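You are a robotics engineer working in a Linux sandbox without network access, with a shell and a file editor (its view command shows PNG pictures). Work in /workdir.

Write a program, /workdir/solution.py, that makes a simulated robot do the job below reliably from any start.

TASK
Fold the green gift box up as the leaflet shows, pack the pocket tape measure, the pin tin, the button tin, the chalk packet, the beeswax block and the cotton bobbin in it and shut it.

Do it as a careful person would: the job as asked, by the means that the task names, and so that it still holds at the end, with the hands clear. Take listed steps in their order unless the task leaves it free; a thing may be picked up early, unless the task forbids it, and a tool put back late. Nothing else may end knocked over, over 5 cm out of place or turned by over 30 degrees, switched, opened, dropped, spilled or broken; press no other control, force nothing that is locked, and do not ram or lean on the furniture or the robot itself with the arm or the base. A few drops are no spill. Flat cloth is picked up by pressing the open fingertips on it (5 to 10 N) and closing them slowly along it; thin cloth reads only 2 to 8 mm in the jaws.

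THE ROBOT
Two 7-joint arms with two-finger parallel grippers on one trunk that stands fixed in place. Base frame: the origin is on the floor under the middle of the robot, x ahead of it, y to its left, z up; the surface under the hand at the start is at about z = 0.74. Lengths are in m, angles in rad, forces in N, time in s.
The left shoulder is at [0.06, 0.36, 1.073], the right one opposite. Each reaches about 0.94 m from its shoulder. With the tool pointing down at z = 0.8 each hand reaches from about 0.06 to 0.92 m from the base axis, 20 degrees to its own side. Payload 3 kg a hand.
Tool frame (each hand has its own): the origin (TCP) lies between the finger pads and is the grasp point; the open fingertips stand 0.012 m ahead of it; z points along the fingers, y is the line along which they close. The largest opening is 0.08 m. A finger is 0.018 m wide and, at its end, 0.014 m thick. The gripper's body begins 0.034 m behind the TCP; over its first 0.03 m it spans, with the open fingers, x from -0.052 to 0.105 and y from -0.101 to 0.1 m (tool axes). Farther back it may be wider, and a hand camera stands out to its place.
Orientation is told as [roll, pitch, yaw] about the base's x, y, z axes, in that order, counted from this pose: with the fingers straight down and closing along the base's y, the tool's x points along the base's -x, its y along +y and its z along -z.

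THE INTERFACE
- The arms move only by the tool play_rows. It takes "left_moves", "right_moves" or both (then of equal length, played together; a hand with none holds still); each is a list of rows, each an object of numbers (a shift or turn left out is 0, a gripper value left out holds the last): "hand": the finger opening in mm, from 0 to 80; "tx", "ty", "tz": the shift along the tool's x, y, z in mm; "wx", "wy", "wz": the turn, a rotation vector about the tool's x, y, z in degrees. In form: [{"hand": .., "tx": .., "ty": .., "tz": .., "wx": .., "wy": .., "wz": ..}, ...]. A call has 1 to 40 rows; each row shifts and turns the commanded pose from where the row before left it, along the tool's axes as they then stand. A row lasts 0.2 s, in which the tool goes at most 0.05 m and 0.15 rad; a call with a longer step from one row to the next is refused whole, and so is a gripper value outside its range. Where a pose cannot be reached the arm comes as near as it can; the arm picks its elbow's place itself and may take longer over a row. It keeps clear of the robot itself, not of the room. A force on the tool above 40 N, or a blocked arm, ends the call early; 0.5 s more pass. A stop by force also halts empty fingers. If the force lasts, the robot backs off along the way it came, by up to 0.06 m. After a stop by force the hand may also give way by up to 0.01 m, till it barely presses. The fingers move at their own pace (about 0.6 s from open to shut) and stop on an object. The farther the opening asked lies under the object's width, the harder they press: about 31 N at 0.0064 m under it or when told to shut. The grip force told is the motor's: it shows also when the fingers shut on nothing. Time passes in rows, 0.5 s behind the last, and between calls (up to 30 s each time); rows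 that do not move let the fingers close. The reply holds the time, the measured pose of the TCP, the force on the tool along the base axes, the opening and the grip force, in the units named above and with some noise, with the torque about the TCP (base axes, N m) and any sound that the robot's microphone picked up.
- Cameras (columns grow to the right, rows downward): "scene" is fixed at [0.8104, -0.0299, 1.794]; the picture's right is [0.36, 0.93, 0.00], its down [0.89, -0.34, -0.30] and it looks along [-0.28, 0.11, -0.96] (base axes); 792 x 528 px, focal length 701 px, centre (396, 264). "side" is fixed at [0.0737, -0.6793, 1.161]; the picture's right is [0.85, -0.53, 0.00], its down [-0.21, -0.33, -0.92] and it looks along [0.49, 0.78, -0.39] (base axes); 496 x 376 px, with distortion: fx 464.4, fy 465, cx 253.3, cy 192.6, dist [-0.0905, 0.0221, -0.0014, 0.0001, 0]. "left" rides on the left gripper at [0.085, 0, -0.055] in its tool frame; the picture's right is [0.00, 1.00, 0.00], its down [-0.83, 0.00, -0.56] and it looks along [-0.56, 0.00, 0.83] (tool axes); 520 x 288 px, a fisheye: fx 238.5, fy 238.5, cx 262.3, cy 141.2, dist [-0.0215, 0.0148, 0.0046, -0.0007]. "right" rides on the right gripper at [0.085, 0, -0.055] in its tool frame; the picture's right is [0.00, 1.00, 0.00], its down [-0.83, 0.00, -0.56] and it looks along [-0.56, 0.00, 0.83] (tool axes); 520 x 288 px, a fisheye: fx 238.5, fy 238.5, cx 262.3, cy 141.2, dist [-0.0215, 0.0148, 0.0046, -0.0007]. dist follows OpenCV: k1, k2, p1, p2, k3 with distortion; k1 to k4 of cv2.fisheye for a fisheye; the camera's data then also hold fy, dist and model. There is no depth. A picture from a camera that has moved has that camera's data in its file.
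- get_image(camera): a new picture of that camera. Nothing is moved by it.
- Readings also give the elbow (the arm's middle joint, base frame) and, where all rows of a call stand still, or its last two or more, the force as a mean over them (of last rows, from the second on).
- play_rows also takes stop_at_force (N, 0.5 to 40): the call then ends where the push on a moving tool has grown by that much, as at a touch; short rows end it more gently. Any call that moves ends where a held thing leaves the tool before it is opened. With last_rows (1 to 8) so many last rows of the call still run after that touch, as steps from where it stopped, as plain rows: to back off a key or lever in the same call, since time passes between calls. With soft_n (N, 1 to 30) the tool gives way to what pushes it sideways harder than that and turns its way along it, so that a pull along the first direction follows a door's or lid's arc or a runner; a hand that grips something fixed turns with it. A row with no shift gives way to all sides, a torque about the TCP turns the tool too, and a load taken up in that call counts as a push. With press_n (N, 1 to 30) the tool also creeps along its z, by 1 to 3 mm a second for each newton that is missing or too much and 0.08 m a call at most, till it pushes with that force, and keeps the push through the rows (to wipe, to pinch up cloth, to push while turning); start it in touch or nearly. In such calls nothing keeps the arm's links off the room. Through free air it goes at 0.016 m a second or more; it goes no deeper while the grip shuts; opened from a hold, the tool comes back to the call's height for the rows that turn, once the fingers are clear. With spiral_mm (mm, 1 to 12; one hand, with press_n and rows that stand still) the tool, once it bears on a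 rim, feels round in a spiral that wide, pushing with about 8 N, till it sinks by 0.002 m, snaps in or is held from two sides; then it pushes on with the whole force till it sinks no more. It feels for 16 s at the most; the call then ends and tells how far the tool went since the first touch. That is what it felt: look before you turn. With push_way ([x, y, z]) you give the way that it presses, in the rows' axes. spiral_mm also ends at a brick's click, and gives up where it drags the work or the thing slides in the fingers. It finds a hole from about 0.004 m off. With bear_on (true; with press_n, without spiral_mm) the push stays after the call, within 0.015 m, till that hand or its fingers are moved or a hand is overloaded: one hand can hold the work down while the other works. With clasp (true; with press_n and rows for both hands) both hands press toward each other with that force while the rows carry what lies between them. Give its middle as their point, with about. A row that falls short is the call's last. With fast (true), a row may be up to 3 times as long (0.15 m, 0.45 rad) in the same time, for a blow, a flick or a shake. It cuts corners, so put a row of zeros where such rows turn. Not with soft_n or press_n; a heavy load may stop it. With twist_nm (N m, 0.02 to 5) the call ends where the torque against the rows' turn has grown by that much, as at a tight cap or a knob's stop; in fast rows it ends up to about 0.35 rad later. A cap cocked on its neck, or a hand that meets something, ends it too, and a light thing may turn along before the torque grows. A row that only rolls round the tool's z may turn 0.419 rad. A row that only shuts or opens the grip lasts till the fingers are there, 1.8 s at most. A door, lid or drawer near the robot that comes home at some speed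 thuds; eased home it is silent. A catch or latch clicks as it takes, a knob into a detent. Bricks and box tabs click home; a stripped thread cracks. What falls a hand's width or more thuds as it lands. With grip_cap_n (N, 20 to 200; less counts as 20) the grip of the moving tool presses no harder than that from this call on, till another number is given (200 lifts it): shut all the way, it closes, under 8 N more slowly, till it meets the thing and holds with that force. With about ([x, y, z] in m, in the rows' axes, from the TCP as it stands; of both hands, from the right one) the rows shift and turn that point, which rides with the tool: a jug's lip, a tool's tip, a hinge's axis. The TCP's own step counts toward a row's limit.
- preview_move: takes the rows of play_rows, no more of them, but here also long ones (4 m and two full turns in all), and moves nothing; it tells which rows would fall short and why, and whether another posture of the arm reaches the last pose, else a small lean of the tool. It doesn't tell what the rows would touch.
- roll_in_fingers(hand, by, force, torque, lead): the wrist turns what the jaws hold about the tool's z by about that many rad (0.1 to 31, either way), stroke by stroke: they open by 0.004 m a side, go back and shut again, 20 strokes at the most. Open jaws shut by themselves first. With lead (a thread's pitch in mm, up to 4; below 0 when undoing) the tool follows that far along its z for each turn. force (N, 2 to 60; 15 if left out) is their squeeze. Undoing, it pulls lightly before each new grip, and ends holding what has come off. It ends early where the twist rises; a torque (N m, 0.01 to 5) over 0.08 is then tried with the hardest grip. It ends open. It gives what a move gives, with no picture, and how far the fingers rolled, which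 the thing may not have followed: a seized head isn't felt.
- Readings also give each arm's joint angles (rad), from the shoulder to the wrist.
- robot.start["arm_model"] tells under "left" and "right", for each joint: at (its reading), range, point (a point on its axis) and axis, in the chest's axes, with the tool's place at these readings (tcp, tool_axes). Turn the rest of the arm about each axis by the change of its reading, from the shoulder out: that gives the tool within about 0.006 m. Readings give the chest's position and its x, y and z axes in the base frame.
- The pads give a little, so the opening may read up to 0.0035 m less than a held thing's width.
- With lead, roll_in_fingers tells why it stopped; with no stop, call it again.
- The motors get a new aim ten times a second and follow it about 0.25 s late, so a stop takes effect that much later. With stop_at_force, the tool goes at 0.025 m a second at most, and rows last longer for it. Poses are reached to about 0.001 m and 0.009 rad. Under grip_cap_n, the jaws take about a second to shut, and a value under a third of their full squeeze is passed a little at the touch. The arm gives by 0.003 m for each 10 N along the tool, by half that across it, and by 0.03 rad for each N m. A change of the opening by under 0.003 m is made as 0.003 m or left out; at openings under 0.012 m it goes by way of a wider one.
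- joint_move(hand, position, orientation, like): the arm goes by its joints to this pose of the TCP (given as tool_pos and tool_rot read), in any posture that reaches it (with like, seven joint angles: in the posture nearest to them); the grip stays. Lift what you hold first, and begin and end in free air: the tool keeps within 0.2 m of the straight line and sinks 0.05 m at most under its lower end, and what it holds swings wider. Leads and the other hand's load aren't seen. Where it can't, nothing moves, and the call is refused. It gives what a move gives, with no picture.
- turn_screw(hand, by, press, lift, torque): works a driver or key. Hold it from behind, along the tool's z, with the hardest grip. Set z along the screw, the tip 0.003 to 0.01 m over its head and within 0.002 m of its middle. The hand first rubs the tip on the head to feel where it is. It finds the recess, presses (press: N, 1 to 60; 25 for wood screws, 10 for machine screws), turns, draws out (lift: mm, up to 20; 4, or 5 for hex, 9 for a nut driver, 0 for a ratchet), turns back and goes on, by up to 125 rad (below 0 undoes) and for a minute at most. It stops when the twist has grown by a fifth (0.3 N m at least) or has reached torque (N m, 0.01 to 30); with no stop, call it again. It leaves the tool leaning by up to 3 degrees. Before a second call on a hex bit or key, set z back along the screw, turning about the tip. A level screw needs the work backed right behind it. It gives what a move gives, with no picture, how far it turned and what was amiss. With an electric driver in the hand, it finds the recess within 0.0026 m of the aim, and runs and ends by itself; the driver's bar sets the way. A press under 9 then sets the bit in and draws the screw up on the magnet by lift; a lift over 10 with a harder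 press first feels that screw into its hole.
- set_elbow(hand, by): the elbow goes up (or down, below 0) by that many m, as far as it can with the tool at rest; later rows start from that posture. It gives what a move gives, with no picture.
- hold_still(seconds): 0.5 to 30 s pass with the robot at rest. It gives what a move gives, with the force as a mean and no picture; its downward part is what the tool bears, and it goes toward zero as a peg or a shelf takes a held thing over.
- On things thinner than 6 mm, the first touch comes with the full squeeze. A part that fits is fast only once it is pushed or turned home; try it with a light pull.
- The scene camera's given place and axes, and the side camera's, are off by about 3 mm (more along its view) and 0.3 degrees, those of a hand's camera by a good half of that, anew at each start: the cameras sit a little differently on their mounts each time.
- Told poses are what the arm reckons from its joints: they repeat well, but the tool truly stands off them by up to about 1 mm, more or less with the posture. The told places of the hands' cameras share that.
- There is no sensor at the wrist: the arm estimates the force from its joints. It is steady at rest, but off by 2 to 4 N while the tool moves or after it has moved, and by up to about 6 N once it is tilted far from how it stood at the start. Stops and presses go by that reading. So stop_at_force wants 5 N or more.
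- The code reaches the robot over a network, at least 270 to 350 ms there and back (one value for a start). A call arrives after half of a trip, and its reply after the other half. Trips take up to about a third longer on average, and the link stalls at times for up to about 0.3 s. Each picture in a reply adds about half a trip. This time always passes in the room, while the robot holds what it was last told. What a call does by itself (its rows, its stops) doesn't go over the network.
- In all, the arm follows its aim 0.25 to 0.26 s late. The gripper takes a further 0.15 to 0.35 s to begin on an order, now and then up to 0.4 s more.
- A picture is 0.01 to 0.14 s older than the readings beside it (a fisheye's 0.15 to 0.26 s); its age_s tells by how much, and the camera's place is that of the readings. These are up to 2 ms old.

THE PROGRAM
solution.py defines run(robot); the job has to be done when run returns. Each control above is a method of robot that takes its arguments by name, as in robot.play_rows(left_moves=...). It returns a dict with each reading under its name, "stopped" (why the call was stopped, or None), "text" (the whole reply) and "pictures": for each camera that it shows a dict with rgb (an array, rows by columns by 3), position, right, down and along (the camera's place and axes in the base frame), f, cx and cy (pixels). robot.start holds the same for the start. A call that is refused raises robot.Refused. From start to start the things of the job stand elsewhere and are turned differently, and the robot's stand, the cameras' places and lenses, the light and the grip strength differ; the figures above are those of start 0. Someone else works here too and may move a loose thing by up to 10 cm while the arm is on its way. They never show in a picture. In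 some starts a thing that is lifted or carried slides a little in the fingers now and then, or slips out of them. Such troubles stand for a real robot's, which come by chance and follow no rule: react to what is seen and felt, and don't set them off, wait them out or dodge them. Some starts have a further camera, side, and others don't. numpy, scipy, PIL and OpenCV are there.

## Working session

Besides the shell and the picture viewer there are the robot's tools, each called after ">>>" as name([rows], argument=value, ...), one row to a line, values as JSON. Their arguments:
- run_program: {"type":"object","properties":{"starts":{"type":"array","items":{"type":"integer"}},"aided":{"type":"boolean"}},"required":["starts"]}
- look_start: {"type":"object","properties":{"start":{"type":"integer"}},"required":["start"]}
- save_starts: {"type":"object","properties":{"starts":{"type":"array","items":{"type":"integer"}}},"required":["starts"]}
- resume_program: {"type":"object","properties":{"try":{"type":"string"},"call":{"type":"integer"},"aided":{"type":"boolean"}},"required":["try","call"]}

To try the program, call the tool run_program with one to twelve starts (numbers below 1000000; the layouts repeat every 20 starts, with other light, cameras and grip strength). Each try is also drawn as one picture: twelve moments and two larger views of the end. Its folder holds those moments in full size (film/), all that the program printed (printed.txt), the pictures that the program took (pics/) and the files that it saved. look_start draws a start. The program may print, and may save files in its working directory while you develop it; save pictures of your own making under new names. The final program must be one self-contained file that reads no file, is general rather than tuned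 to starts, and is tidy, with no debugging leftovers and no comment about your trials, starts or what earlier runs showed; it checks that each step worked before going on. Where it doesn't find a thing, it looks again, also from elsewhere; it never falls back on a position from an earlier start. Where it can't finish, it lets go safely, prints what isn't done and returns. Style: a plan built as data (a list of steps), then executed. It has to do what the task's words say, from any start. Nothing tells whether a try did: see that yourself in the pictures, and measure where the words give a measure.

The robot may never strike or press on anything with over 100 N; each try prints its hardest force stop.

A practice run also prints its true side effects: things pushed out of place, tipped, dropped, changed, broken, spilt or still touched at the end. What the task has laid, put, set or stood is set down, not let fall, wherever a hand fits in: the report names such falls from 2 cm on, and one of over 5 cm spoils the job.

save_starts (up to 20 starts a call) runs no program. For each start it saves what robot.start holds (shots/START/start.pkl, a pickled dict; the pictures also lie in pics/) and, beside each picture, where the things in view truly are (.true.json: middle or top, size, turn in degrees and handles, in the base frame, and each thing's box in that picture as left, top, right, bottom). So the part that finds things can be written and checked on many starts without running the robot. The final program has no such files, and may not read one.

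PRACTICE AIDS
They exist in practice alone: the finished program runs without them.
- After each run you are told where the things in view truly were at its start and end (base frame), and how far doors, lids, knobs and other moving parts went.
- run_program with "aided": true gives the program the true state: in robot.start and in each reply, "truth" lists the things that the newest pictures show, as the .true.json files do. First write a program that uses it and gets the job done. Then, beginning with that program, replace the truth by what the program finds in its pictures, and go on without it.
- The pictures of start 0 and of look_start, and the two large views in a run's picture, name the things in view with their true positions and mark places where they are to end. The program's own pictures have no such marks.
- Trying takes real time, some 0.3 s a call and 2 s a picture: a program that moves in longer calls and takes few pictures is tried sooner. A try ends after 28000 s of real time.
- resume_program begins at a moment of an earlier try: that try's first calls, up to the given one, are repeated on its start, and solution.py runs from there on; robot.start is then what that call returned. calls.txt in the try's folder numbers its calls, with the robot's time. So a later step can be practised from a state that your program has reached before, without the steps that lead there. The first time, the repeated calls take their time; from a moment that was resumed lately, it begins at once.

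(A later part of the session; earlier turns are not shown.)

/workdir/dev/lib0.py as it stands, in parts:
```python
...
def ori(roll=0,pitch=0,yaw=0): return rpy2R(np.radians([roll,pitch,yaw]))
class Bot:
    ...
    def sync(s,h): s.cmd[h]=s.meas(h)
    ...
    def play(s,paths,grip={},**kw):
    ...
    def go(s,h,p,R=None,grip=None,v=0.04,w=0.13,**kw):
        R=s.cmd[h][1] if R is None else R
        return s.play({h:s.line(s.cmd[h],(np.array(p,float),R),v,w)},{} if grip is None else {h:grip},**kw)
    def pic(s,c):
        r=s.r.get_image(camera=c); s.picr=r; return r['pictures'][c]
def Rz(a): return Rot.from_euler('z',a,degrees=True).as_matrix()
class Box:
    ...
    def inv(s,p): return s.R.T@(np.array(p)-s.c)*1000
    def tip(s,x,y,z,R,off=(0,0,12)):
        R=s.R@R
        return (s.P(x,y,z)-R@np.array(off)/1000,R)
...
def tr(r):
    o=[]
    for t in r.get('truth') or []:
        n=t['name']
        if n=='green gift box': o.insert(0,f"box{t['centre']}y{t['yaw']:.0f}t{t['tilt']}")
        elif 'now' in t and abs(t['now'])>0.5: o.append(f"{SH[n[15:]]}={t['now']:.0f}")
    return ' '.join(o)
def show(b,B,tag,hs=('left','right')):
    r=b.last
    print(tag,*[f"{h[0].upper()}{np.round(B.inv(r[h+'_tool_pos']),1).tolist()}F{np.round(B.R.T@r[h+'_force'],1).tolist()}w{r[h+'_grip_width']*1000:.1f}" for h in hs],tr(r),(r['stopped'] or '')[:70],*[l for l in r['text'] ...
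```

>>> run_program(starts=[2], aided=true)

```text
start 2: the program ran to its end; ended at 45 s after 28 calls; force stops 0; side effects: gift box is still touched; picture: runs/005_start2/film.png
truly, at the start (base frame, m): green gift box middle [0.576, 0.108, 0.741], turned 1.0 degrees; pocket tape measure middle [0.693, -0.276, 0.749], turned 45.0 degrees; green gift box inside top [0.576, 0.11, 0.743], turned 1.0 degrees; pin tin middle [0.445, -0.156, 0.748], turned 139.0 degrees; button tin middle [0.591, -0.237, 0.749], turned -126.0 degrees; chalk packet middle [0.522, -0.208, 0.748], turned -87.0 degrees; beeswax block middle [0.703, -0.094, 0.749], turned -169.0 degrees; cotton bobbin middle [0.497, -0.316, 0.749], turned -149.0 degrees; green gift box back wall middle [0.575, 0.215, 0.741], turned to -0.0 degrees (shut 90.0, open 0.0); green gift box right side middle [0.693, 0.109, 0.741], turned to 0.0 degrees (shut 90.0, open 0.0); green gift box right back ear middle [0.692, 0.216, 0.741], turned to 0.0 degrees (shut 90.0, open 0.0); green gift box left side middle [0.46, 0.107, 0.741], turned to 0.0 degrees (shut 90.0, open 0.0); green gift box left back ear middle [0.459, 0.213, 0.741], turned to 0.0 degrees (shut 90.0, open 0.0); leaflet middle [0.844, 0.187, 0.873], turned -79.0 degrees; green gift box front wall middle [0.578, 0.001, 0.741], turned to -0.0 degrees (shut 90.0, open 0.0); green gift box lid middle [0.574, 0.316, 0.741], turned to 0.0 degrees (shut 90.0, open 0.0)
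truly, at the end (base frame, m): green gift box middle [0.579, 0.111, 0.741], turned 1.0 degrees; pocket tape measure middle [0.693, -0.276, 0.749], turned 45.0 degrees; green gift box inside top [0.579, 0.112, 0.743], turned 1.0 degrees; pin tin middle [0.445, -0.156, 0.748], turned 139.0 degrees; button tin middle [0.591, -0.237, 0.749], turned -126.0 degrees; chalk packet middle [0.522, -0.208, 0.748], turned -87.0 degrees; beeswax block middle [0.703, -0.094, 0.749], turned -169.0 degrees; cotton bobbin middle [0.497, -0.316, 0.749], turned -149.0 degrees; green gift box left side middle [0.462, 0.109, 0.741], turned to -0.0 degrees (shut 90.0, open 0.0); green gift box right side middle [0.695, 0.112, 0.742], turned to 0.0 degrees (shut 90.0, open 0.0); green gift box front wall middle [0.58, 0.004, 0.741], turned to 0.0 degrees (shut 90.0, open 0.0); green gift box left back ear middle [0.461, 0.215, 0.742], turned to 0.0 degrees (shut 90.0, open 0.0); green gift box right front ear middle [0.696, 0.005, 0.742], turned to 0.0 degrees (shut 90.0, open 0.0); green gift box wall top middle [0.58, -0.024, 0.742], turned to -0.0 degrees (shut 90.0, open 0.0); green gift box inner wall middle [0.581, -0.052, 0.742], turned to -0.0 degrees (shut 90.0, open 0.0); green gift box left front ear middle [0.463, 0.002, 0.741], turned to 0.0 degrees (shut 90.0, open 0.0)
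truly, parts that move: green gift box back wall turns from 90 (shut) to 0 (open) degrees: -0 at the start, -0 to -0 on the way, 0 at the end; green gift box right side turns from 90 (shut) to 0 (open) degrees: 0 at the start, 0 to 0 on the way, 0 at the end; green gift box right back ear turns from 90 (shut) to 0 (open) degrees: 0 at the start, 0 to 0 on the way, 0 at the end; green gift box left side turns from 90 (shut) to 0 (open) degrees: 0 at the start, 0 to 0 on the way, -0 at the end; green gift box left back ear turns from 90 (shut) to 0 (open) degrees: 0 at the start, 0 to 0 on the way, 0 at the end; green gift box front wall turns from 90 (shut) to 0 (open) degrees: -0 at the start, -0 to -0 on the way, 0 at the end; green gift box lid turns from 90 (shut) to 0 (open) degrees: 0 at the start, 0 to 0 on the way, 0 at the end; green gift box left front ear turns from 90 (shut) to 0 (open) degrees: -0 at the start, -0 to -0 on the way, 0 at the end
 -0.6, 0.7]w0.0 R[54.1, -44.1, 19.9]F[0.0, 0.5, 2.3]w0.0 box[0.576, 0.109, 0.741]y1t0 
pressed L[-160.2, 40.1, 22.3]F[0.3, -0.5, 0.7]w0.0 R[56.1, -42.0, 17.8]F[-1.6, -2.7, 13.3]w0.0 box[0.578, 0.11, 0.741]y1t0 
table L[-160.4, 39.7, 12.3]F[-0.1, -0.7, 0.3]w0.0 R[56.2, -42.0, 17.7]F[-2.0, -2.8, 14.6]w0.0 box[0.578, 0.11, 0.741]y1t0 stopped in row 7 (left hand): the force on the tool changed by as much
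near L[-152.8, 40.5, 12.8]F[0.1, 0.6, 0.0]w0.0 R[56.2, -41.9, 17.7]F[-2.3, -3.0, 14.6]w0.0 box[0.578, 0.11, 0.741]y1t0 
x-151 L[-150.4, 39.8, 12.9]F[0.4, 1.2, 1.7]w0.0 R[56.2, -41.9, 17.7]F[-2.2, -3.0, 14.6]w0.0 box[0.578, 0.11, 0.741]y1t0 
x-150 L[-149.5, 40.3, 12.4]F[0.1, 0.4, 0.1]w0.0 R[56.2, -41.9, 17.7]F[-2.5, -2.6, 15.3]w0.0 box[0.578, 0.11, 0.741]y1t0 
x-149 L[-148.9, 39.7, 12.6]F[-0.5, 0.2, 1.2]w0.0 R[56.2, -41.9, 17.7]F[-1.9, -2.6, 14.6]w0.0 box[0.578, 0.11, 0.741]y1t0 
x-148 L[-148.0, 40.0, 12.5]F[-0.4, -0.6, 0.2]w0.0 R[56.2, -41.9, 17.7]F[-1.7, -2.5, 14.5]w0.0 box[0.578, 0.11, 0.741]y1t0 
a3 L[-148.4, 39.8, 14.5]F[0.1, -0.5, 0.0]w0.0 R[56.3, -41.9, 17.7]F[-1.9, -2.5, 14.8]w0.0 box[0.578, 0.11, 0.741]y1t0 
a6 L[-147.6, 39.6, 17.2]F[0.1, -0.5, 0.3]w0.0 R[56.3, -41.8, 17.7]F[-1.7, -2.4, 14.2]w0.0 box[0.578, 0.11, 0.741]y1t0 
a10 L[-147.7, 40.4, 20.6]F[0.1, -1.1, 0.7]w0.0 R[56.3, -41.8, 17.7]F[-1.6, -2.5, 14.4]w0.0 box[0.578, 0.11, 0.741]y1t0 
a15 L[-146.6, 40.6, 20.6]F[0.9, -0.7, 0.3]w0.0 R[56.3, -41.8, 17.7]F[-1.6, -2.5, 14.5]w0.0 box[0.578, 0.11, 0.741]y1t0 
a20 L[-145.1, 40.3, 23.9]F[-0.5, -0.3, 0.2]w0.0 R[56.3, -41.8, 17.7]F[-1.8, -2.5, 14.5]w0.0 box[0.578, 0.11, 0.741]y1t0 
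a30 L[-141.8, 40.9, 29.1]F[0.0, 0.2, 1.0]w0.0 R[56.3, -41.7, 17.7]F[-1.4, -2.3, 14.3]w0.0 box[0.578, 0.111, 0.741]y1t0 
x-130 L[-130.0, 40.2, 32.2]F[-0.1, -1.0, 0.5]w0.0 R[56.4, -41.7, 17.7]F[-1.5, -2.3, 14.4]w0.0 box[0.578, 0.111, 0.741]y1t0 
x-120 L[-119.7, 40.3, 31.9]F[-0.8, 0.3, 1.3]w0.0 R[56.4, -41.7, 17.7]F[-1.5, -2.2, 14.6]w0.0 box[0.578, 0.111, 0.741]y1t0 
x-110 L[-110.2, 40.5, 31.5]F[-0.1, -0.2, 0.6]w0.0 R[56.4, -41.7, 17.7]F[-1.5, -1.8, 14.2]w0.0 box[0.578, 0.111, 0.741]y1t0 
x-100 L[-100.4, 40.4, 32.1]F[-0.3, -1.6, 0.6]w0.0 R[56.4, -41.7, 17.7]F[-1.7, -2.2, 14.4]w0.0 box[0.578, 0.111, 0.741]y1t0 
released L[-160.0, 40.5, 32.2]F[0.7, -1.4, 1.1]w0.0 R[56.5, -41.6, 17.6]F[-2.0, -2.7, 14.3]w0.0 box[0.578, 0.111, 0.741]y1t0 
5s L[-159.9, 40.5, 32.1]F[0.7, -1.5, 1.2]w0.0 R[56.6, -41.5, 17.7]F[-2.0, -2.7, 14.5]w0.0 box[0.579, 0.111, 0.741]y1t0 
box[0.579, 0.111, 0.741]y1t0
```

```bash
cd /workdir; cat > dev/e3.py <<'E'
def run(robot):
    b=Bot(robot)
    RL=ori(0,0,0)
    B=Box([0.576,0.108],1.0)
    b.go('left',*B.tip(-160,40,150,RL),grip=0)
    b.go('left',*B.tip(-160,40,10,RL))
    b.go('right',[0.6,-0.2,0.95],ori(0,0,90),grip=0)
    RH=ori(20,0,0)@Rz(-170)
    b.go('right',*B.tip(55,-40,100,RH))
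    b.go('right',*B.tip(55,-40,12,RH)); show(b,B,'holder')
    b.go('right',*B.tip(55,-40,2.5,RH),v=0.002); show(b,B,'pressed')
    b.go('left',*B.tip(-160,40,-3,RL),v=0.002,stop_at_force=5); show(b,B,'table')
    z0=B.inv(b.last['left_tool_pos'])[2]-12
    b.go('left',*B.tip(-153,40,z0+0.2,RL));  show(b,B,'near')
    for x in (-151,-150,-149,-148,-147,-146,-145):
        b.go('left',*B.tip(x,40,z0+0.2,RL));  show(b,B,f'x{x}')
        if b.last['left_force'][0]<-5: break
    r=-91.5-9-x
    for a in (3,6,10,15,20,30):
        t=np.radians(a)
        b.go('left',*B.tip(-91.5-r*np.cos(t)-9,40,z0+r*np.sin(t)*(1 if a<11 else 0.7),RL),v=0.002);  show(b,B,f'a{a}')
    for x in (-130,-120,-110,-100):
        b.go('left',*B.tip(x,40,20,RL),v=0.004);  show(b,B,f'x{x}')
    b.pic('side')
    b.go('left',*B.tip(-160,40,20,RL),v=0.01);  show(b,B,f'released')
    b.last=robot.hold_still(seconds=5); show(b,B,'5s')
    b.pic('side');print(tr(b.picr))
E
cat dev/lib0.py dev/e3.py > solution.py
```

```text
(no output)
```

>>> run_program(starts=[2], aided=true)

```text
start 2: the program ran to its end; ended at 46 s after 29 calls; force stops 0; side effects: gift box is still touched; picture: runs/006_start2/film.png
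truly, at the start (base frame, m): green gift box middle [0.576, 0.108, 0.741], turned 1.0 degrees; pocket tape measure middle [0.693, -0.276, 0.749], turned 45.0 degrees; green gift box inside top [0.576, 0.11, 0.743], turned 1.0 degrees; pin tin middle [0.445, -0.156, 0.748], turned 139.0 degrees; button tin middle [0.591, -0.237, 0.749], turned -126.0 degrees; chalk packet middle [0.522, -0.208, 0.748], turned -87.0 degrees; beeswax block middle [0.703, -0.094, 0.749], turned -169.0 degrees; cotton bobbin middle [0.497, -0.316, 0.749], turned -149.0 degrees; green gift box back wall middle [0.575, 0.215, 0.741], turned to -0.0 degrees (shut 90.0, open 0.0); green gift box right side middle [0.693, 0.109, 0.741], turned to 0.0 degrees (shut 90.0, open 0.0); green gift box right back ear middle [0.692, 0.216, 0.741], turned to 0.0 degrees (shut 90.0, open 0.0); green gift box left side middle [0.46, 0.107, 0.741], turned to 0.0 degrees (shut 90.0, open 0.0); green gift box left back ear middle [0.459, 0.213, 0.741], turned to 0.0 degrees (shut 90.0, open 0.0); leaflet middle [0.844, 0.187, 0.873], turned -79.0 degrees; green gift box front wall middle [0.578, 0.001, 0.741], turned to -0.0 degrees (shut 90.0, open 0.0); green gift box lid middle [0.574, 0.316, 0.741], turned to 0.0 degrees (shut 90.0, open 0.0)
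truly, at the end (base frame, m): green gift box middle [0.58, 0.11, 0.741], turned -1.0 degrees; pocket tape measure middle [0.693, -0.276, 0.749], turned 45.0 degrees; green gift box inside top [0.58, 0.111, 0.743], turned -1.0 degrees; pin tin middle [0.445, -0.156, 0.748], turned 139.0 degrees; button tin middle [0.591, -0.237, 0.749], turned -126.0 degrees; chalk packet middle [0.522, -0.208, 0.748], turned -87.0 degrees; beeswax block middle [0.703, -0.094, 0.749], turned -169.0 degrees; cotton bobbin middle [0.497, -0.316, 0.749], turned -149.0 degrees; green gift box left side middle [0.463, 0.111, 0.742], turned to 0.9 degrees (shut 90.0, open 0.0); green gift box right side middle [0.697, 0.108, 0.742], turned to 0.1 degrees (shut 90.0, open 0.0); green gift box front wall middle [0.578, 0.003, 0.742], turned to 0.0 degrees (shut 90.0, open 0.0); green gift box right front ear middle [0.695, 0.0, 0.742], turned to 0.0 degrees (shut 90.0, open 0.0); green gift box left back ear middle [0.465, 0.218, 0.742], turned to 0.0 degrees (shut 90.0, open 0.0); green gift box wall top middle [0.578, -0.025, 0.742], turned to -0.0 degrees (shut 90.0, open 0.0); green gift box inner wall middle [0.578, -0.053, 0.742], turned to -0.0 degrees (shut 90.0, open 0.0); green gift box left front ear middle [0.462, 0.004, 0.742], turned to 0.0 degrees (shut 90.0, open 0.0)
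truly, parts that move: green gift box back wall turns from 90 (shut) to 0 (open) degrees: -0 at the start, -0 to -0 on the way, -0 at the end; green gift box right side turns from 90 (shut) to 0 (open) degrees: 0 at the start, 0 to 0.1 on the way, 0.1 at the end; green gift box right back ear turns from 90 (shut) to 0 (open) degrees: 0 at the start, 0 to 0 on the way, 0 at the end; green gift box left side turns from 90 (shut) to 0 (open) degrees: 0 at the start, 0 to 0.9 on the way, 0.9 at the end; green gift box left back ear turns from 90 (shut) to 0 (open) degrees: 0 at the start, 0 to 0 on the way, 0 at the end; green gift box front wall turns from 90 (shut) to 0 (open) degrees: -0 at the start, -0 to -0 on the way, 0 at the end; green gift box lid turns from 90 (shut) to 0 (open) degrees: 0 at the start, 0 to 0 on the way, 0 at the end; green gift box left front ear turns from 90 (shut) to 0 (open) degrees: -0 at the start, -0 to -0 on the way, 0 at the end
ed by as much
near L[-153.1, 40.2, 12.4]F[0.2, -0.0, 0.1]w0.0 R[54.9, -43.8, 19.3]F[0.3, -0.1, 1.1]w0.0 box[0.577, 0.108, 0.741]y1t0 
x-151 L[-150.6, 40.2, 12.8]F[-0.4, 0.7, -0.3]w0.0 R[54.9, -43.8, 19.2]F[0.3, 0.2, 1.4]w0.0 box[0.577, 0.108, 0.741]y1t0 
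x-150 L[-149.9, 39.8, 12.6]F[-0.2, 0.3, 1.0]w0.0 R[54.9, -43.8, 19.3]F[0.1, 0.2, 1.5]w0.0 box[0.577, 0.108, 0.741]y1t0 
x-149 L[-149.3, 40.1, 12.7]F[-1.9, 0.3, 1.7]w0.0 R[55.1, -43.8, 19.3]F[0.7, 0.1, 1.4]w0.0 box[0.577, 0.108, 0.741]y0t0 
x-148 L[-148.9, 39.7, 12.7]F[-2.2, 1.4, 1.8]w0.0 R[55.3, -44.0, 19.3]F[1.5, -0.1, 1.2]w0.0 box[0.577, 0.108, 0.741]y0t0 
x-147 L[-147.8, 40.2, 12.7]F[-3.1, 0.9, 1.0]w0.0 R[55.4, -44.1, 19.3]F[2.4, -0.6, 1.1]w0.0 box[0.578, 0.109, 0.741]y0t0 
x-146 L[-146.5, 40.2, 12.7]F[-3.5, -0.2, 1.3]w0.0 R[55.3, -44.0, 19.4]F[2.8, -0.4, 0.9]w0.0 box[0.579, 0.109, 0.741]y0t0 
x-145 L[-146.5, 40.2, 12.7]F[-3.3, -0.4, 1.0]w0.0 R[55.3, -44.0, 19.3]F[2.8, -0.5, 0.9]w0.0 box[0.579, 0.109, 0.741]y0t0 
a3 L[-145.8, 40.2, 14.1]F[-2.6, -0.4, 0.6]w0.0 R[55.2, -43.9, 19.3]F[2.8, -0.3, 0.9]w0.0 box[0.58, 0.109, 0.742]y0t0 LS=1 
a6 L[-144.2, 39.9, 17.2]F[0.2, -0.1, 0.2]w0.0 R[54.9, -43.8, 19.3]F[1.5, -0.4, 1.1]w0.0 box[0.58, 0.11, 0.741]y-1t0 LS=1 
a10 L[-144.4, 39.6, 20.1]F[0.7, 0.3, 0.4]w0.0 R[54.8, -43.8, 19.2]F[1.4, -0.3, 1.2]w0.0 box[0.58, 0.11, 0.741]y-1t0 LS=1 
a15 L[-143.7, 40.2, 19.9]F[0.1, -0.1, 0.6]w0.0 R[54.8, -43.8, 19.2]F[1.3, -0.3, 1.0]w0.0 box[0.58, 0.11, 0.741]y-1t0 LS=1 
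a20 L[-142.7, 39.9, 22.8]F[-0.0, -0.4, 0.4]w0.0 R[54.8, -43.8, 19.2]F[1.1, -0.1, 1.2]w0.0 box[0.58, 0.11, 0.741]y-1t0 LS=1 
a30 L[-138.9, 40.5, 27.9]F[-0.0, -1.0, 0.1]w0.0 R[54.7, -43.8, 19.2]F[0.7, -0.0, 1.1]w0.0 box[0.58, 0.11, 0.741]y-1t0 LS=1 
x-130 L[-130.4, 39.8, 31.3]F[-0.0, -0.7, 0.4]w0.0 R[54.7, -43.8, 19.2]F[0.5, -0.4, 1.3]w0.0 box[0.58, 0.11, 0.741]y-1t0 LS=1 
x-120 L[-120.1, 39.7, 31.6]F[0.3, -0.1, 0.8]w0.0 R[54.7, -43.8, 19.2]F[0.2, -0.2, 1.3]w0.0 box[0.58, 0.11, 0.741]y-1t0 LS=1 
x-110 L[-110.8, 40.2, 31.6]F[-0.8, -0.4, 0.7]w0.0 R[54.7, -43.8, 19.2]F[0.5, -0.1, 1.1]w0.0 box[0.58, 0.11, 0.741]y-1t0 LS=1 
x-100 L[-100.7, 39.8, 31.6]F[0.0, 0.1, 0.3]w0.0 R[54.7, -43.8, 19.2]F[0.3, -0.3, 1.2]w0.0 box[0.58, 0.11, 0.741]y-1t0 LS=1 
released L[-160.9, 40.0, 31.9]F[1.0, 0.3, 0.2]w0.0 R[54.7, -43.8, 19.2]F[0.4, 0.1, 0.9]w0.0 box[0.58, 0.11, 0.741]y-1t0 LS=1 
5s L[-160.7, 39.9, 31.9]F[1.1, 0.3, 0.2]w0.0 R[54.8, -43.8, 19.2]F[0.2, -0.0, 1.0]w0.0 box[0.58, 0.11, 0.741]y-1t0 LS=1 
box[0.58, 0.11, 0.741]y-1t0 LS=1
```

```bash
cd /workdir; python3 - <<'E'
s=open('dev/e3.py').read()
s=s.replace("B.tip(55,-40,2.5,RH)","B.tip(55,-10,2.0,RH,(0,-14,12))")
s=s.replace("b.go('right',*B.tip(55,-10,2.0,RH,(0,-14,12)),v=0.002)","b.go('right',*B.tip(55,-10,2.5,RH),v=0.002); b.go('right',*B.tip(55,-10,-2.5,RH),v=0.002)")
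s=s.replace("55,-40","55,-10").replace(",40,",",20,")
open('dev/e3.py','w').write(s)
s=open('dev/lib0.py').read()
s=s.replace("*[f\"{h[0].upper()}{np.round(B.inv(r[h+'_tool_pos']),1).tolist()}F{np.round(B.R.T@r[h+'_force'],1).tolist()}w{r[h+'_grip_width']*1000:.1f}\" for h in hs]","*[f\"{h[0].upper()}{np.round(B.inv(r[h+'_tool_pos']),1).tolist()}F{np.round(B.R.T@r[h+'_force']).astype(int).tolist()}w{r[h+'_grip_width']*1000:.0f}\".replace(' ','') for h in hs]")
s=s.replace("box{t['centre']}y","box{np.round(np.array(t['centre'])*1000).astype(int).tolist()}y")
open('dev/lib0.py','w').write(s)
E
cat dev/lib0.py dev/e3.py > solution.py
```

```text
(no output)
```

>>> run_program(starts=[2], aided=true)

```text
start 2: the program ran to its end; ended at 48 s after 30 calls; force stops 0; side effects: gift box is still touched; picture: runs/007_start2/film.png
truly, at the start (base frame, m): green gift box middle [0.576, 0.108, 0.741], turned 1.0 degrees; pocket tape measure middle [0.693, -0.276, 0.749], turned 45.0 degrees; green gift box inside top [0.576, 0.11, 0.743], turned 1.0 degrees; pin tin middle [0.445, -0.156, 0.748], turned 139.0 degrees; button tin middle [0.591, -0.237, 0.749], turned -126.0 degrees; chalk packet middle [0.522, -0.208, 0.748], turned -87.0 degrees; beeswax block middle [0.703, -0.094, 0.749], turned -169.0 degrees; cotton bobbin middle [0.497, -0.316, 0.749], turned -149.0 degrees; green gift box back wall middle [0.575, 0.215, 0.741], turned to -0.0 degrees (shut 90.0, open 0.0); green gift box right side middle [0.693, 0.109, 0.741], turned to 0.0 degrees (shut 90.0, open 0.0); green gift box right back ear middle [0.692, 0.216, 0.741], turned to 0.0 degrees (shut 90.0, open 0.0); green gift box left side middle [0.46, 0.107, 0.741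], turned to 0.0 degrees (shut 90.0, open 0.0); green gift box left back ear middle [0.459, 0.213, 0.741], turned to 0.0 degrees (shut 90.0, open 0.0); leaflet middle [0.844, 0.187, 0.873], turned -79.0 degrees; green gift box front wall middle [0.578, 0.001, 0.741], turned to -0.0 degrees (shut 90.0, open 0.0); green gift box lid middle [0.574, 0.316, 0.741], turned to 0.0 degrees (shut 90.0, open 0.0)
truly, at the end (base frame, m): green gift box middle [0.58, 0.109, 0.741], turned 0.0 degrees; pocket tape measure middle [0.693, -0.276, 0.749], turned 45.0 degrees; green gift box inside top [0.58, 0.111, 0.743], turned 0.0 degrees; pin tin middle [0.445, -0.156, 0.748], turned 139.0 degrees; button tin middle [0.591, -0.237, 0.749], turned -126.0 degrees; chalk packet middle [0.522, -0.208, 0.748], turned -87.0 degrees; beeswax block middle [0.703, -0.094, 0.749], turned -169.0 degrees; cotton bobbin middle [0.497, -0.316, 0.749], turned -149.0 degrees; green gift box left side middle [0.463, 0.109, 0.742], turned to 1.3 degrees (shut 90.0, open 0.0); green gift box right side middle [0.696, 0.109, 0.742], turned to 0.0 degrees (shut 90.0, open 0.0); green gift box left back ear middle [0.463, 0.215, 0.742], turned to 0.0 degrees (shut 90.0, open 0.0); green gift box front wall middle [0.58, 0.002, 0.742], turned to 0.0 degrees (shut 90.0, open 0.0); green gift box right front ear middle [0.696, 0.002, 0.742], turned to 0.0 degrees (shut 90.0, open 0.0); green gift box wall top middle [0.58, -0.026, 0.742], turned to -0.0 degrees (shut 90.0, open 0.0); green gift box back wall middle [0.579, 0.216, 0.741], turned to -0.0 degrees (shut 90.0, open 0.0); green gift box left front ear middle [0.463, 0.001, 0.742], turned to 0.0 degrees (shut 90.0, open 0.0)
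truly, parts that move: green gift box back wall turns from 90 (shut) to 0 (open) degrees: -0 at the start, -0 to -0 on the way, -0 at the end; green gift box right side turns from 90 (shut) to 0 (open) degrees: 0 at the start, 0 to 0 on the way, 0 at the end; green gift box right back ear turns from 90 (shut) to 0 (open) degrees: 0 at the start, 0 to 0 on the way, 0 at the end; green gift box left side turns from 90 (shut) to 0 (open) degrees: 0 at the start, 0 to 1.6 on the way, 1.3 at the end; green gift box left back ear turns from 90 (shut) to 0 (open) degrees: 0 at the start, 0 to 0 on the way, 0 at the end; green gift box front wall turns from 90 (shut) to 0 (open) degrees: -0 at the start, -0 to -0 on the way, 0 at the end; green gift box lid turns from 90 (shut) to 0 (open) degrees: 0 at the start, 0 to 0 on the way, 0 at the end; green gift box left front ear turns from 90 (shut) to 0 (open) degrees: -0 at the start, -0 to -0 on the way, 0 at the end
holder L[-160.3,20.1,22.4]F[0,-1,0]w0 R[54.6,-14.2,24.5]F[1,0,1]w0 box[576, 108, 741]y1t0 
pressed L[-160.5,20.2,22.5]F[0,-1,0]w0 R[55.1,-13.9,17.3]F[-6,-3,17]w0 box[577, 109, 741]y1t0 
table L[-160.3,19.6,12.5]F[0,0,0]w0 R[55.5,-14.0,19.0]F[-1,1,3]w0 box[577, 109, 741]y1t0 stopped in row 7 (left hand): the force on the tool changed by as much
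near L[-152.6,19.9,12.5]F[0,-1,0]w0 R[55.5,-14.0,18.8]F[-2,1,4]w0 box[577, 109, 741]y1t0 
x-151 L[-150.5,20.3,12.5]F[1,-1,0]w0 R[55.5,-14.0,18.8]F[-1,0,4]w0 box[577, 109, 741]y1t0 
x-150 L[-150.1,19.7,12.7]F[0,-1,0]w0 R[55.5,-14.0,18.8]F[-1,1,3]w0 box[577, 109, 741]y1t0 
x-149 L[-149.1,20.1,12.6]F[-1,-1,1]w0 R[55.6,-14.0,18.9]F[-1,1,3]w0 box[577, 109, 741]y1t0 
x-148 L[-148.3,20.4,12.5]F[-3,-1,1]w0 R[56.2,-13.7,19.0]F[0,1,3]w0 box[578, 109, 741]y1t0 
x-147 L[-147.4,20.8,12.4]F[-3,-1,0]w0 R[56.6,-13.8,19.1]F[2,1,3]w0 box[579, 109, 741]y0t0 
x-146 L[-146.7,20.7,12.7]F[-2,0,0]w0 R[57.3,-14.2,19.1]F[3,0,3]w0 box[580, 109, 741]y0t0 
x-145 L[-145.9,20.3,12.4]F[-5,0,2]w0 R[57.5,-14.3,19.1]F[4,1,2]w0 box[580, 109, 741]y0t0 
a3 L[-145.9,21.2,13.9]F[-4,0,0]w0 R[57.6,-14.2,19.0]F[4,1,2]w0 box[580, 109, 742]y0t0 LS=2 
a6 L[-144.5,20.3,17.0]F[1,0,1]w0 R[57.1,-14.2,18.9]F[2,0,3]w0 box[580, 109, 741]y0t0 LS=1 
a10 L[-144.4,20.4,19.7]F[0,0,1]w0 R[57.0,-14.2,18.9]F[2,0,3]w0 box[580, 109, 741]y0t0 LS=1 
a15 L[-143.5,19.7,19.7]F[0,0,0]w0 R[57.0,-14.2,18.9]F[2,0,3]w0 box[580, 109, 741]y0t0 LS=1 
a20 L[-142.0,20.5,22.2]F[0,0,0]w0 R[56.9,-14.2,18.9]F[2,0,3]w0 box[580, 109, 741]y0t0 LS=1 
a30 L[-138.8,20.4,27.9]F[0,0,1]w0 R[56.9,-14.2,18.9]F[1,0,3]w0 box[580, 109, 741]y0t0 LS=1 
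x-130 L[-129.6,20.4,31.4]F[0,-1,1]w0 R[56.9,-14.2,18.9]F[1,0,3]w0 box[580, 109, 741]y0t0 LS=1 
x-120 L[-120.0,20.2,31.4]F[-1,-1,1]w0 R[56.8,-14.2,18.9]F[1,0,3]w0 box[580, 109, 741]y0t0 LS=1 
x-110 L[-110.1,19.8,31.5]F[0,0,1]w0 R[56.8,-14.2,18.9]F[1,0,3]w0 box[580, 109, 741]y0t0 LS=1 
x-100 L[-100.8,20.4,31.6]F[0,0,0]w0 R[56.8,-14.2,18.9]F[1,0,3]w0 box[580, 109, 741]y0t0 LS=1 
released L[-160.5,20.1,31.8]F[0,0,1]w0 R[56.8,-14.2,18.9]F[2,0,2]w0 box[580, 109, 741]y0t0 LS=1 
5s L[-160.6,20.0,31.8]F[0,0,1]w0 R[56.5,-14.0,18.9]F[1,0,3]w0 box[580, 109, 741]y0t0 LS=1 
box[580, 109, 741]y0t0 LS=1
```

```bash
cd /workdir; cat > dev/e3.py <<'E'
def run(robot):
    b=Bot(robot)
    RL=ori(0,-2,0)
    B=Box([0.576,0.108],1.0)
    b.go('left',*B.tip(-160,20,150,RL),grip=0)
    b.go('left',*B.tip(-160,20,10,RL))
    b.go('left',*B.tip(-160,20,-3,RL),v=0.002,stop_at_force=5); show(b,B,'table')
    z0=B.inv(b.last['left_tool_pos'])[2]-12
    b.go('right',[0.6,-0.2,0.95],ori(0,0,90),grip=0)
    RH=ori(20,0,0)@Rz(-170)
    b.go('right',*B.tip(55,-10,100,RH))
    b.go('right',*B.tip(55,-10,10,RH))
    b.go('right',*B.tip(55,-10,4,RH),v=0.002)
    b.play({'right':[b.cmd['right']]*8},press_n=25,bear_on=True); show(b,B,'pressed')
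    b.go('left',*B.tip(-153,20,z0,RL));  show(b,B,'near')
    for x in range(-150,-138):
        b.go('left',*B.tip(x,20,z0,RL));  show(b,B,f'x{x}')
        if b.last['left_force'][0]<-11: break
    r=-91.5-9-x
    for a in (1,2,3,4,6,10,15,20,30):
        t=np.radians(a)
        b.go('left',*B.tip(-91.5-r*np.cos(t)-9,20,z0+r*np.sin(t)*(1 if a<11 else 0.7),RL),v=0.002);  show(b,B,f'a{a}',['left'])
    for x in (-130,-120,-110,-100):
        b.go('left',*B.tip(x,20,20,RL),v=0.004);  show(b,B,f'x{x}',['left'])
    b.pic('side')
    b.go('left',*B.tip(-160,20,20,RL),v=0.01);  show(b,B,f'released',['left'])
    b.last=robot.hold_still(seconds=5); show(b,B,'5s')
E
cat dev/lib0.py dev/e3.py > solution.py
```

```text
(no output)
```

>>> run_program(starts=[2], aided=true)

```text
start 2: the program ran to its end; ended at 55 s after 36 calls; force stops 1, the hardest at 40 N; side effects: gift box is still touched; picture: runs/008_start2/film.png
truly, at the start (base frame, m): green gift box middle [0.576, 0.108, 0.741], turned 1.0 degrees; pocket tape measure middle [0.693, -0.276, 0.749], turned 45.0 degrees; green gift box inside top [0.576, 0.11, 0.743], turned 1.0 degrees; pin tin middle [0.445, -0.156, 0.748], turned 139.0 degrees; button tin middle [0.591, -0.237, 0.749], turned -126.0 degrees; chalk packet middle [0.522, -0.208, 0.748], turned -87.0 degrees; beeswax block middle [0.703, -0.094, 0.749], turned -169.0 degrees; cotton bobbin middle [0.497, -0.316, 0.749], turned -149.0 degrees; green gift box back wall middle [0.575, 0.215, 0.741], turned to -0.0 degrees (shut 90.0, open 0.0); green gift box right side middle [0.693, 0.109, 0.741], turned to 0.0 degrees (shut 90.0, open 0.0); green gift box right back ear middle [0.692, 0.216, 0.741], turned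 to 0.0 degrees (shut 90.0, open 0.0); green gift box left side middle [0.46, 0.107, 0.741], turned to 0.0 degrees (shut 90.0, open 0.0); green gift box left back ear middle [0.459, 0.213, 0.741], turned to 0.0 degrees (shut 90.0, open 0.0); leaflet middle [0.844, 0.187, 0.873], turned -79.0 degrees; green gift box front wall middle [0.578, 0.001, 0.741], turned to -0.0 degrees (shut 90.0, open 0.0); green gift box lid middle [0.574, 0.316, 0.741], turned to 0.0 degrees (shut 90.0, open 0.0)
truly, at the end (base frame, m): green gift box middle [0.582, 0.113, 0.741], turned 1.0 degrees; pocket tape measure middle [0.693, -0.276, 0.749], turned 45.0 degrees; green gift box inside top [0.582, 0.115, 0.743], turned 1.0 degrees; pin tin middle [0.445, -0.156, 0.748], turned 139.0 degrees; button tin middle [0.591, -0.237, 0.749], turned -126.0 degrees; chalk packet middle [0.522, -0.208, 0.748], turned -87.0 degrees; beeswax block middle [0.703, -0.094, 0.749], turned -169.0 degrees; cotton bobbin middle [0.497, -0.316, 0.749], turned -149.0 degrees; green gift box left side middle [0.465, 0.112, 0.742], turned to 0.9 degrees (shut 90.0, open 0.0); green gift box right side middle [0.699, 0.114, 0.742], turned to 0.0 degrees (shut 90.0, open 0.0); green gift box front wall middle [0.583, 0.006, 0.741], turned to 0.0 degrees (shut 90.0, open 0.0); green gift box left back ear middle [0.464, 0.218, 0.742], turned to 0.0 degrees (shut 90.0, open 0.0); green gift box right front ear middle [0.699, 0.007, 0.742], turned to 0.0 degrees (shut 90.0, open 0.0); green gift box wall top middle [0.583, -0.022, 0.742], turned to -0.0 degrees (shut 90.0, open 0.0); green gift box back wall middle [0.581, 0.22, 0.741], turned to 0.0 degrees (shut 90.0, open 0.0); green gift box left front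 ear middle [0.466, 0.004, 0.742], turned to 0.0 degrees (shut 90.0, open 0.0)
truly, parts that move: green gift box back wall turns from 90 (shut) to 0 (open) degrees: -0 at the start, -0 to -0 on the way, 0 at the end; green gift box right side turns from 90 (shut) to 0 (open) degrees: 0 at the start, 0 to 0 on the way, 0 at the end; green gift box right back ear turns from 90 (shut) to 0 (open) degrees: 0 at the start, 0 to 0 on the way, 0 at the end; green gift box left side turns from 90 (shut) to 0 (open) degrees: 0 at the start, 0 to 3.4 on the way, 0.9 at the end; green gift box left back ear turns from 90 (shut) to 0 (open) degrees: 0 at the start, 0 to 0 on the way, 0 at the end; green gift box front wall turns from 90 (shut) to 0 (open) degrees: -0 at the start, -0 to -0 on the way, 0 at the end; green gift box lid turns from 90 (shut) to 0 (open) degrees: 0 at the start, 0 to 0 on the way, 0 at the end; green gift box left front ear turns from 90 (shut) to 0 (open) degrees: -0 at the start, -0 to -0 on the way, 0 at the end
table L[-160.4,19.9,12.7]F[0,-1,0]w2 R[-8.6,-495.7,259.8]F[1,1,-1]w80 box[576, 108, 741]y1t0 stopped in row 7 (left hand): the force on the tool passed its limit a
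pressed L[-160.8,19.9,12.7]F[0,0,0]w0 R[57.5,-11.4,16.8]F[-4,-9,23]w0 box[579, 111, 741]y1t0 
near L[-154.5,20.1,12.9]F[0,0,1]w0 R[57.5,-11.4,16.8]F[-4,-9,23]w0 box[579, 111, 741]y1t0 
x-150 L[-150.7,19.6,13.0]F[0,0,0]w0 R[57.6,-11.3,16.8]F[-4,-9,23]w0 box[579, 111, 741]y1t0 
x-149 L[-149.6,19.9,13.0]F[1,1,0]w0 R[57.6,-11.3,16.8]F[-4,-9,23]w0 box[579, 111, 741]y1t0 
x-148 L[-148.8,20.0,13.1]F[1,0,0]w0 R[57.6,-11.2,16.8]F[-4,-9,23]w0 box[579, 111, 741]y1t0 
x-147 L[-147.9,20.3,12.7]F[1,0,1]w0 R[57.6,-11.2,16.8]F[-4,-9,23]w0 box[579, 111, 741]y1t0 
x-146 L[-147.7,20.5,12.6]F[-2,-1,1]w0 R[57.7,-11.1,16.8]F[-4,-8,22]w0 box[579, 112, 741]y1t0 
x-145 L[-147.4,20.7,12.6]F[-5,0,2]w0 R[57.9,-11.0,16.8]F[-3,-8,22]w0 box[579, 112, 741]y1t0 
x-144 L[-146.7,20.6,12.4]F[-6,1,2]w0 R[58.3,-10.3,16.8]F[-3,-8,23]w0 box[580, 112, 741]y1t0 
x-143 L[-146.4,20.7,12.4]F[-7,1,2]w0 R[58.5,-10.2,16.8]F[-2,-8,23]w0 box[580, 112, 741]y1t0 
x-142 L[-145.4,21.2,12.7]F[-8,0,3]w0 R[59.4,-10.2,16.8]F[2,-5,22]w0 box[581, 113, 741]y1t0 
x-141 L[-145.4,21.2,12.7]F[-9,2,3]w0 R[59.4,-10.1,16.8]F[0,-6,23]w0 box[581, 113, 741]y1t0 
x-140 L[-145.0,21.2,12.7]F[-12,2,4]w0 R[59.7,-10.1,16.8]F[2,-6,23]w0 box[581, 113, 741]y1t0 
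a1 L[-144.8,21.3,12.7]F[-12,1,2]w0 box[582, 113, 741]y1t0 
a2 L[-144.7,21.2,13.5]F[-10,-1,1]w0 box[582, 113, 741]y1t0 LS=1 
a3 L[-144.6,21.4,13.5]F[-10,-1,1]w0 box[582, 113, 741]y0t0 LS=1 
a4 L[-144.5,21.4,14.0]F[-11,2,0]w0 box[582, 113, 741]y0t0 LS=2 
a6 L[-144.4,21.5,15.7]F[-11,3,0]w0 box[582, 113, 741]y1t0 LS=3 
a10 L[-139.9,19.4,20.0]F[0,0,0]w0 box[582, 113, 741]y1t0 LS=1 
a15 L[-139.6,20.2,20.4]F[1,-1,0]w0 box[582, 113, 741]y1t0 LS=1 
a20 L[-138.2,20.1,22.7]F[1,-1,0]w0 box[582, 113, 741]y1t0 LS=1 
a30 L[-135.2,20.4,26.8]F[0,-1,0]w0 box[582, 113, 741]y1t0 LS=1 
x-130 L[-130.8,19.6,32.5]F[0,-1,0]w0 box[582, 113, 741]y1t0 LS=1 
x-120 L[-120.7,20.3,32.8]F[-1,0,0]w0 box[582, 113, 741]y1t0 LS=1 
x-110 L[-111.1,19.7,32.6]F[-1,0,0]w0 box[582, 113, 741]y1t0 LS=1 
x-100 L[-103.3,20.0,32.7]F[0,-2,0]w0 box[582, 113, 741]y1t0 LS=1 
released L[-164.1,20.3,32.7]F[0,-1,1]w0 box[582, 113, 741]y1t0 LS=1 
5s L[-164.0,20.3,32.6]F[1,-1,1]w0 R[60.1,-9.4,16.8]F[1,-6,25]w0 box[582, 113, 741]y1t0 LS=1
```

```bash
cd /workdir; cat > dev/e4.py <<'E'
def ang(r,n):
    for t in r['truth']:
        if t['name']=='green gift box '+n: return t
def run(robot):
    b=Bot(robot)
    B=Box([0.576,0.108],1.0)
    RL=ori()
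    b.go('left',*B.tip(-160,20,150,RL),grip=0)
    b.go('left',*B.tip(-160,20,4,RL))
    b.go('left',*B.tip(-160,20,-3,RL),v=0.001,stop_at_force=5)
    z0=B.inv(b.last['left_tool_pos'])[2]-12; print('z0',z0)
    b.go('right',[0.6,-0.2,0.95],ori(0,0,90),grip=0)
    RH=ori(20,0,0)@Rz(-170)
    b.go('right',*B.tip(65,-10,100,RH))
    b.go('right',*B.tip(65,-10,10,RH))
    b.go('right',*B.tip(65,-10,4,RH),v=0.002)
    b.play({'right':[b.cmd['right']]*8},press_n=22,bear_on=True); show(b,B,'pressed')
    for (F,tilt,yaw,step,inw) in [(5,0,0,1,0.1),(8,0,0,3,0.3),(8,3,0,1,0.1),(8,0,45,1,0.1),(8,-10,0,1,0.1),(15,0,0,1,0.1)]:
        RL=ori(0,tilt,0)@Rz(yaw)
        b.sync('left')
        t=ang(b.last,'left side'); e=B.inv(t['pivot'])[0]-50
        half=9 if yaw==0 else 16.3
        zz=z0+abs(np.sin(np.radians(tilt)))*9
        b.go('left',*B.tip(e-half-6,20,8,RL))
        b.go('left',*B.tip(e-half-2,20,zz,RL),v=0.003)
        f0=np.array(b.last['left_force'])
        for x in np.arange(e-half+1,e-half+12,1.0):
            b.go('left',*B.tip(x,20,zz,RL))
            if b.last['left_force'][0]-f0[0]<-F: break
        o=[]
        for k in range(3):
            hs=np.arange(k*4+step,k*4+4.01,step) if step<3 else [k*4+4]
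            b.play({'left':[B.tip(x+inw*h+h*h/100,20,zz+h,RL) for h in hs]})
            r=b.last; p=B.inv(r['left_tool_pos']); f=np.array(r['left_force'])-f0
            o.append(f"x{p[0]+half-e:.1f} z{p[2]-12:.1f} F{f[0]:.0f},{f[2]:.1f} a{ang(r,'left side')['now']:.1f}")
        print((F,tilt,yaw,step,inw),f'e{e:.1f} x{x+half-e:.0f}',' | '.join(o))
        if ang(r,'left side')['now']>10: break
    x=x+inw*12+1.44
    for xx in (e+5,e+15,e+25,e+35,e+42):
        b.go('left',*B.tip(xx,20,14,RL),v=0.004);  show(b,B,f'x{xx:.0f}',['left'])
    b.pic('side')
    b.go('left',*B.tip(-160,20,14,RL),v=0.01);  show(b,B,f'released',['left'])
    b.last=robot.hold_still(seconds=5); show(b,B,'5s')
E
cat dev/lib0.py dev/e4.py > solution.py
```

```text
(no output)
```

>>> run_program(starts=[2], aided=true)

```text
start 2: the program ran to its end; ended at 80 s after 53 calls; force stops 0; side effects: gift box is still touched; picture: runs/009_start2/film.png
truly, at the start (base frame, m): green gift box middle [0.576, 0.108, 0.741], turned 1.0 degrees; pocket tape measure middle [0.693, -0.276, 0.749], turned 45.0 degrees; green gift box inside top [0.576, 0.11, 0.743], turned 1.0 degrees; pin tin middle [0.445, -0.156, 0.748], turned 139.0 degrees; button tin middle [0.591, -0.237, 0.749], turned -126.0 degrees; chalk packet middle [0.522, -0.208, 0.748], turned -87.0 degrees; beeswax block middle [0.703, -0.094, 0.749], turned -169.0 degrees; cotton bobbin middle [0.497, -0.316, 0.749], turned -149.0 degrees; green gift box back wall middle [0.575, 0.215, 0.741], turned to -0.0 degrees (shut 90.0, open 0.0); green gift box right side middle [0.693, 0.109, 0.741], turned to 0.0 degrees (shut 90.0, open 0.0); green gift box right back ear middle [0.692, 0.216, 0.741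], turned to 0.0 degrees (shut 90.0, open 0.0); green gift box left side middle [0.46, 0.107, 0.741], turned to 0.0 degrees (shut 90.0, open 0.0); green gift box left back ear middle [0.459, 0.213, 0.741], turned to 0.0 degrees (shut 90.0, open 0.0); leaflet middle [0.844, 0.187, 0.873], turned -79.0 degrees; green gift box front wall middle [0.578, 0.001, 0.741], turned to -0.0 degrees (shut 90.0, open 0.0); green gift box lid middle [0.574, 0.316, 0.741], turned to 0.0 degrees (shut 90.0, open 0.0)
truly, at the end (base frame, m): green gift box middle [0.584, 0.113, 0.741], turned 0.0 degrees; pocket tape measure middle [0.693, -0.276, 0.749], turned 45.0 degrees; green gift box inside top [0.584, 0.115, 0.743], turned 0.0 degrees; pin tin middle [0.445, -0.156, 0.748], turned 139.0 degrees; button tin middle [0.591, -0.237, 0.749], turned -126.0 degrees; chalk packet middle [0.522, -0.208, 0.748], turned -87.0 degrees; beeswax block middle [0.703, -0.094, 0.749], turned -169.0 degrees; cotton bobbin middle [0.497, -0.316, 0.749], turned -149.0 degrees; green gift box right side middle [0.7, 0.113, 0.742], turned to 0.0 degrees (shut 90.0, open 0.0); green gift box left side middle [0.467, 0.114, 0.742], turned to 0.2 degrees (shut 90.0, open 0.0); green gift box right front ear middle [0.7, 0.006, 0.742], turned to 0.0 degrees (shut 90.0, open 0.0); green gift box front wall middle [0.583, 0.007, 0.742], turned to 0.0 degrees (shut 90.0, open 0.0); green gift box left back ear middle [0.468, 0.22, 0.742], turned to 0.0 degrees (shut 90.0, open 0.0); green gift box right back ear middle [0.701, 0.219, 0.742], turned to 0.0 degrees (shut 90.0, open 0.0); green gift box left front ear middle [0.467, 0.006, 0.742], turned to 0.0 degrees (shut 90.0, open 0.0); green gift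 box back wall middle [0.584, 0.22, 0.742], turned to 0.0 degrees (shut 90.0, open 0.0)
truly, parts that move: green gift box back wall turns from 90 (shut) to 0 (open) degrees: -0 at the start, -0 to -0 on the way, 0 at the end; green gift box right side turns from 90 (shut) to 0 (open) degrees: 0 at the start, 0 to 0 on the way, 0 at the end; green gift box right back ear turns from 90 (shut) to 0 (open) degrees: 0 at the start, 0 to 0 on the way, 0 at the end; green gift box left side turns from 90 (shut) to 0 (open) degrees: 0 at the start, 0 to 12.2 on the way, 0.2 at the end; green gift box left back ear turns from 90 (shut) to 0 (open) degrees: 0 at the start, 0 to 0 on the way, 0 at the end; green gift box front wall turns from 90 (shut) to 0 (open) degrees: -0 at the start, -0 to -0 on the way, 0 at the end; green gift box lid turns from 90 (shut) to 0 (open) degrees: 0 at the start, 0 to 0 on the way, 0 at the end; green gift box left front ear turns from 90 (shut) to 0 (open) degrees: -0 at the start, -0 to -0 on the way, 0 at the end
z0 0.3999999999999666
pressed L[-160.4,19.7,12.6]F[1,0,1]w0 R[67.3,-11.6,17.0]F[-3,-8,20]w0 box[579, 111, 741]y1t0 
(5, 0, 0, 1, 0.1) e-139.0 x5 x2.3 z2.9 F-6,-9.6 a2.7 | x6.3 z8.3 F3,-9.7 a1.2 | x7.5 z12.4 F2,-9.5 a1.2
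(8, 0, 0, 3, 0.3) e-136.9 x4 x0.8 z3.2 F-9,-1.7 a4.0 | x2.1 z6.5 F-11,-2.4 a7.6 | x8.9 z12.3 F-0,-1.3 a-0.0
(8, 3, 0, 1, 0.1) e-134.9 x3 x0.8 z3.9 F-8,-1.2 a3.4 | x1.2 z7.2 F-7,-1.1 a7.3 | x6.7 z12.6 F0,0.2 a0.4
(8, 0, 45, 1, 0.1) e-134.9 x5 x1.6 z3.3 F-10,-0.7 a3.4 | x3.0 z7.5 F-8,-1.9 a8.1 | x3.7 z11.1 F-10,-2.7 a12.2
x-130 L[-129.9,19.5,26.8]F[0,-1,0]w0 box[584, 113, 741]y0t0 
x-120 L[-120.4,19.9,26.1]F[0,0,1]w0 box[584, 113, 741]y0t0 
x-110 L[-109.6,20.2,26.2]F[0,-1,1]w0 box[584, 113, 741]y0t0 
x-100 L[-100.3,19.7,26.7]F[-1,0,1]w0 box[584, 113, 741]y0t0 
x-93 L[-98.7,20.0,26.7]F[0,0,0]w0 box[584, 113, 741]y0t0  left hand out of reach, approached as far as the arm can: row 2 (row 2: the arm would meet the other arm; short by 0.004 m and 0.0 rad)
released L[-166.0,20.0,26.5]F[0,0,0]w0 box[584, 113, 741]y0t0 
5s L[-165.8,20.0,26.5]F[0,0,0]w0 R[71.1,-9.6,16.7]F[5,-3,22]w0 box[584, 113, 741]y0t0
```

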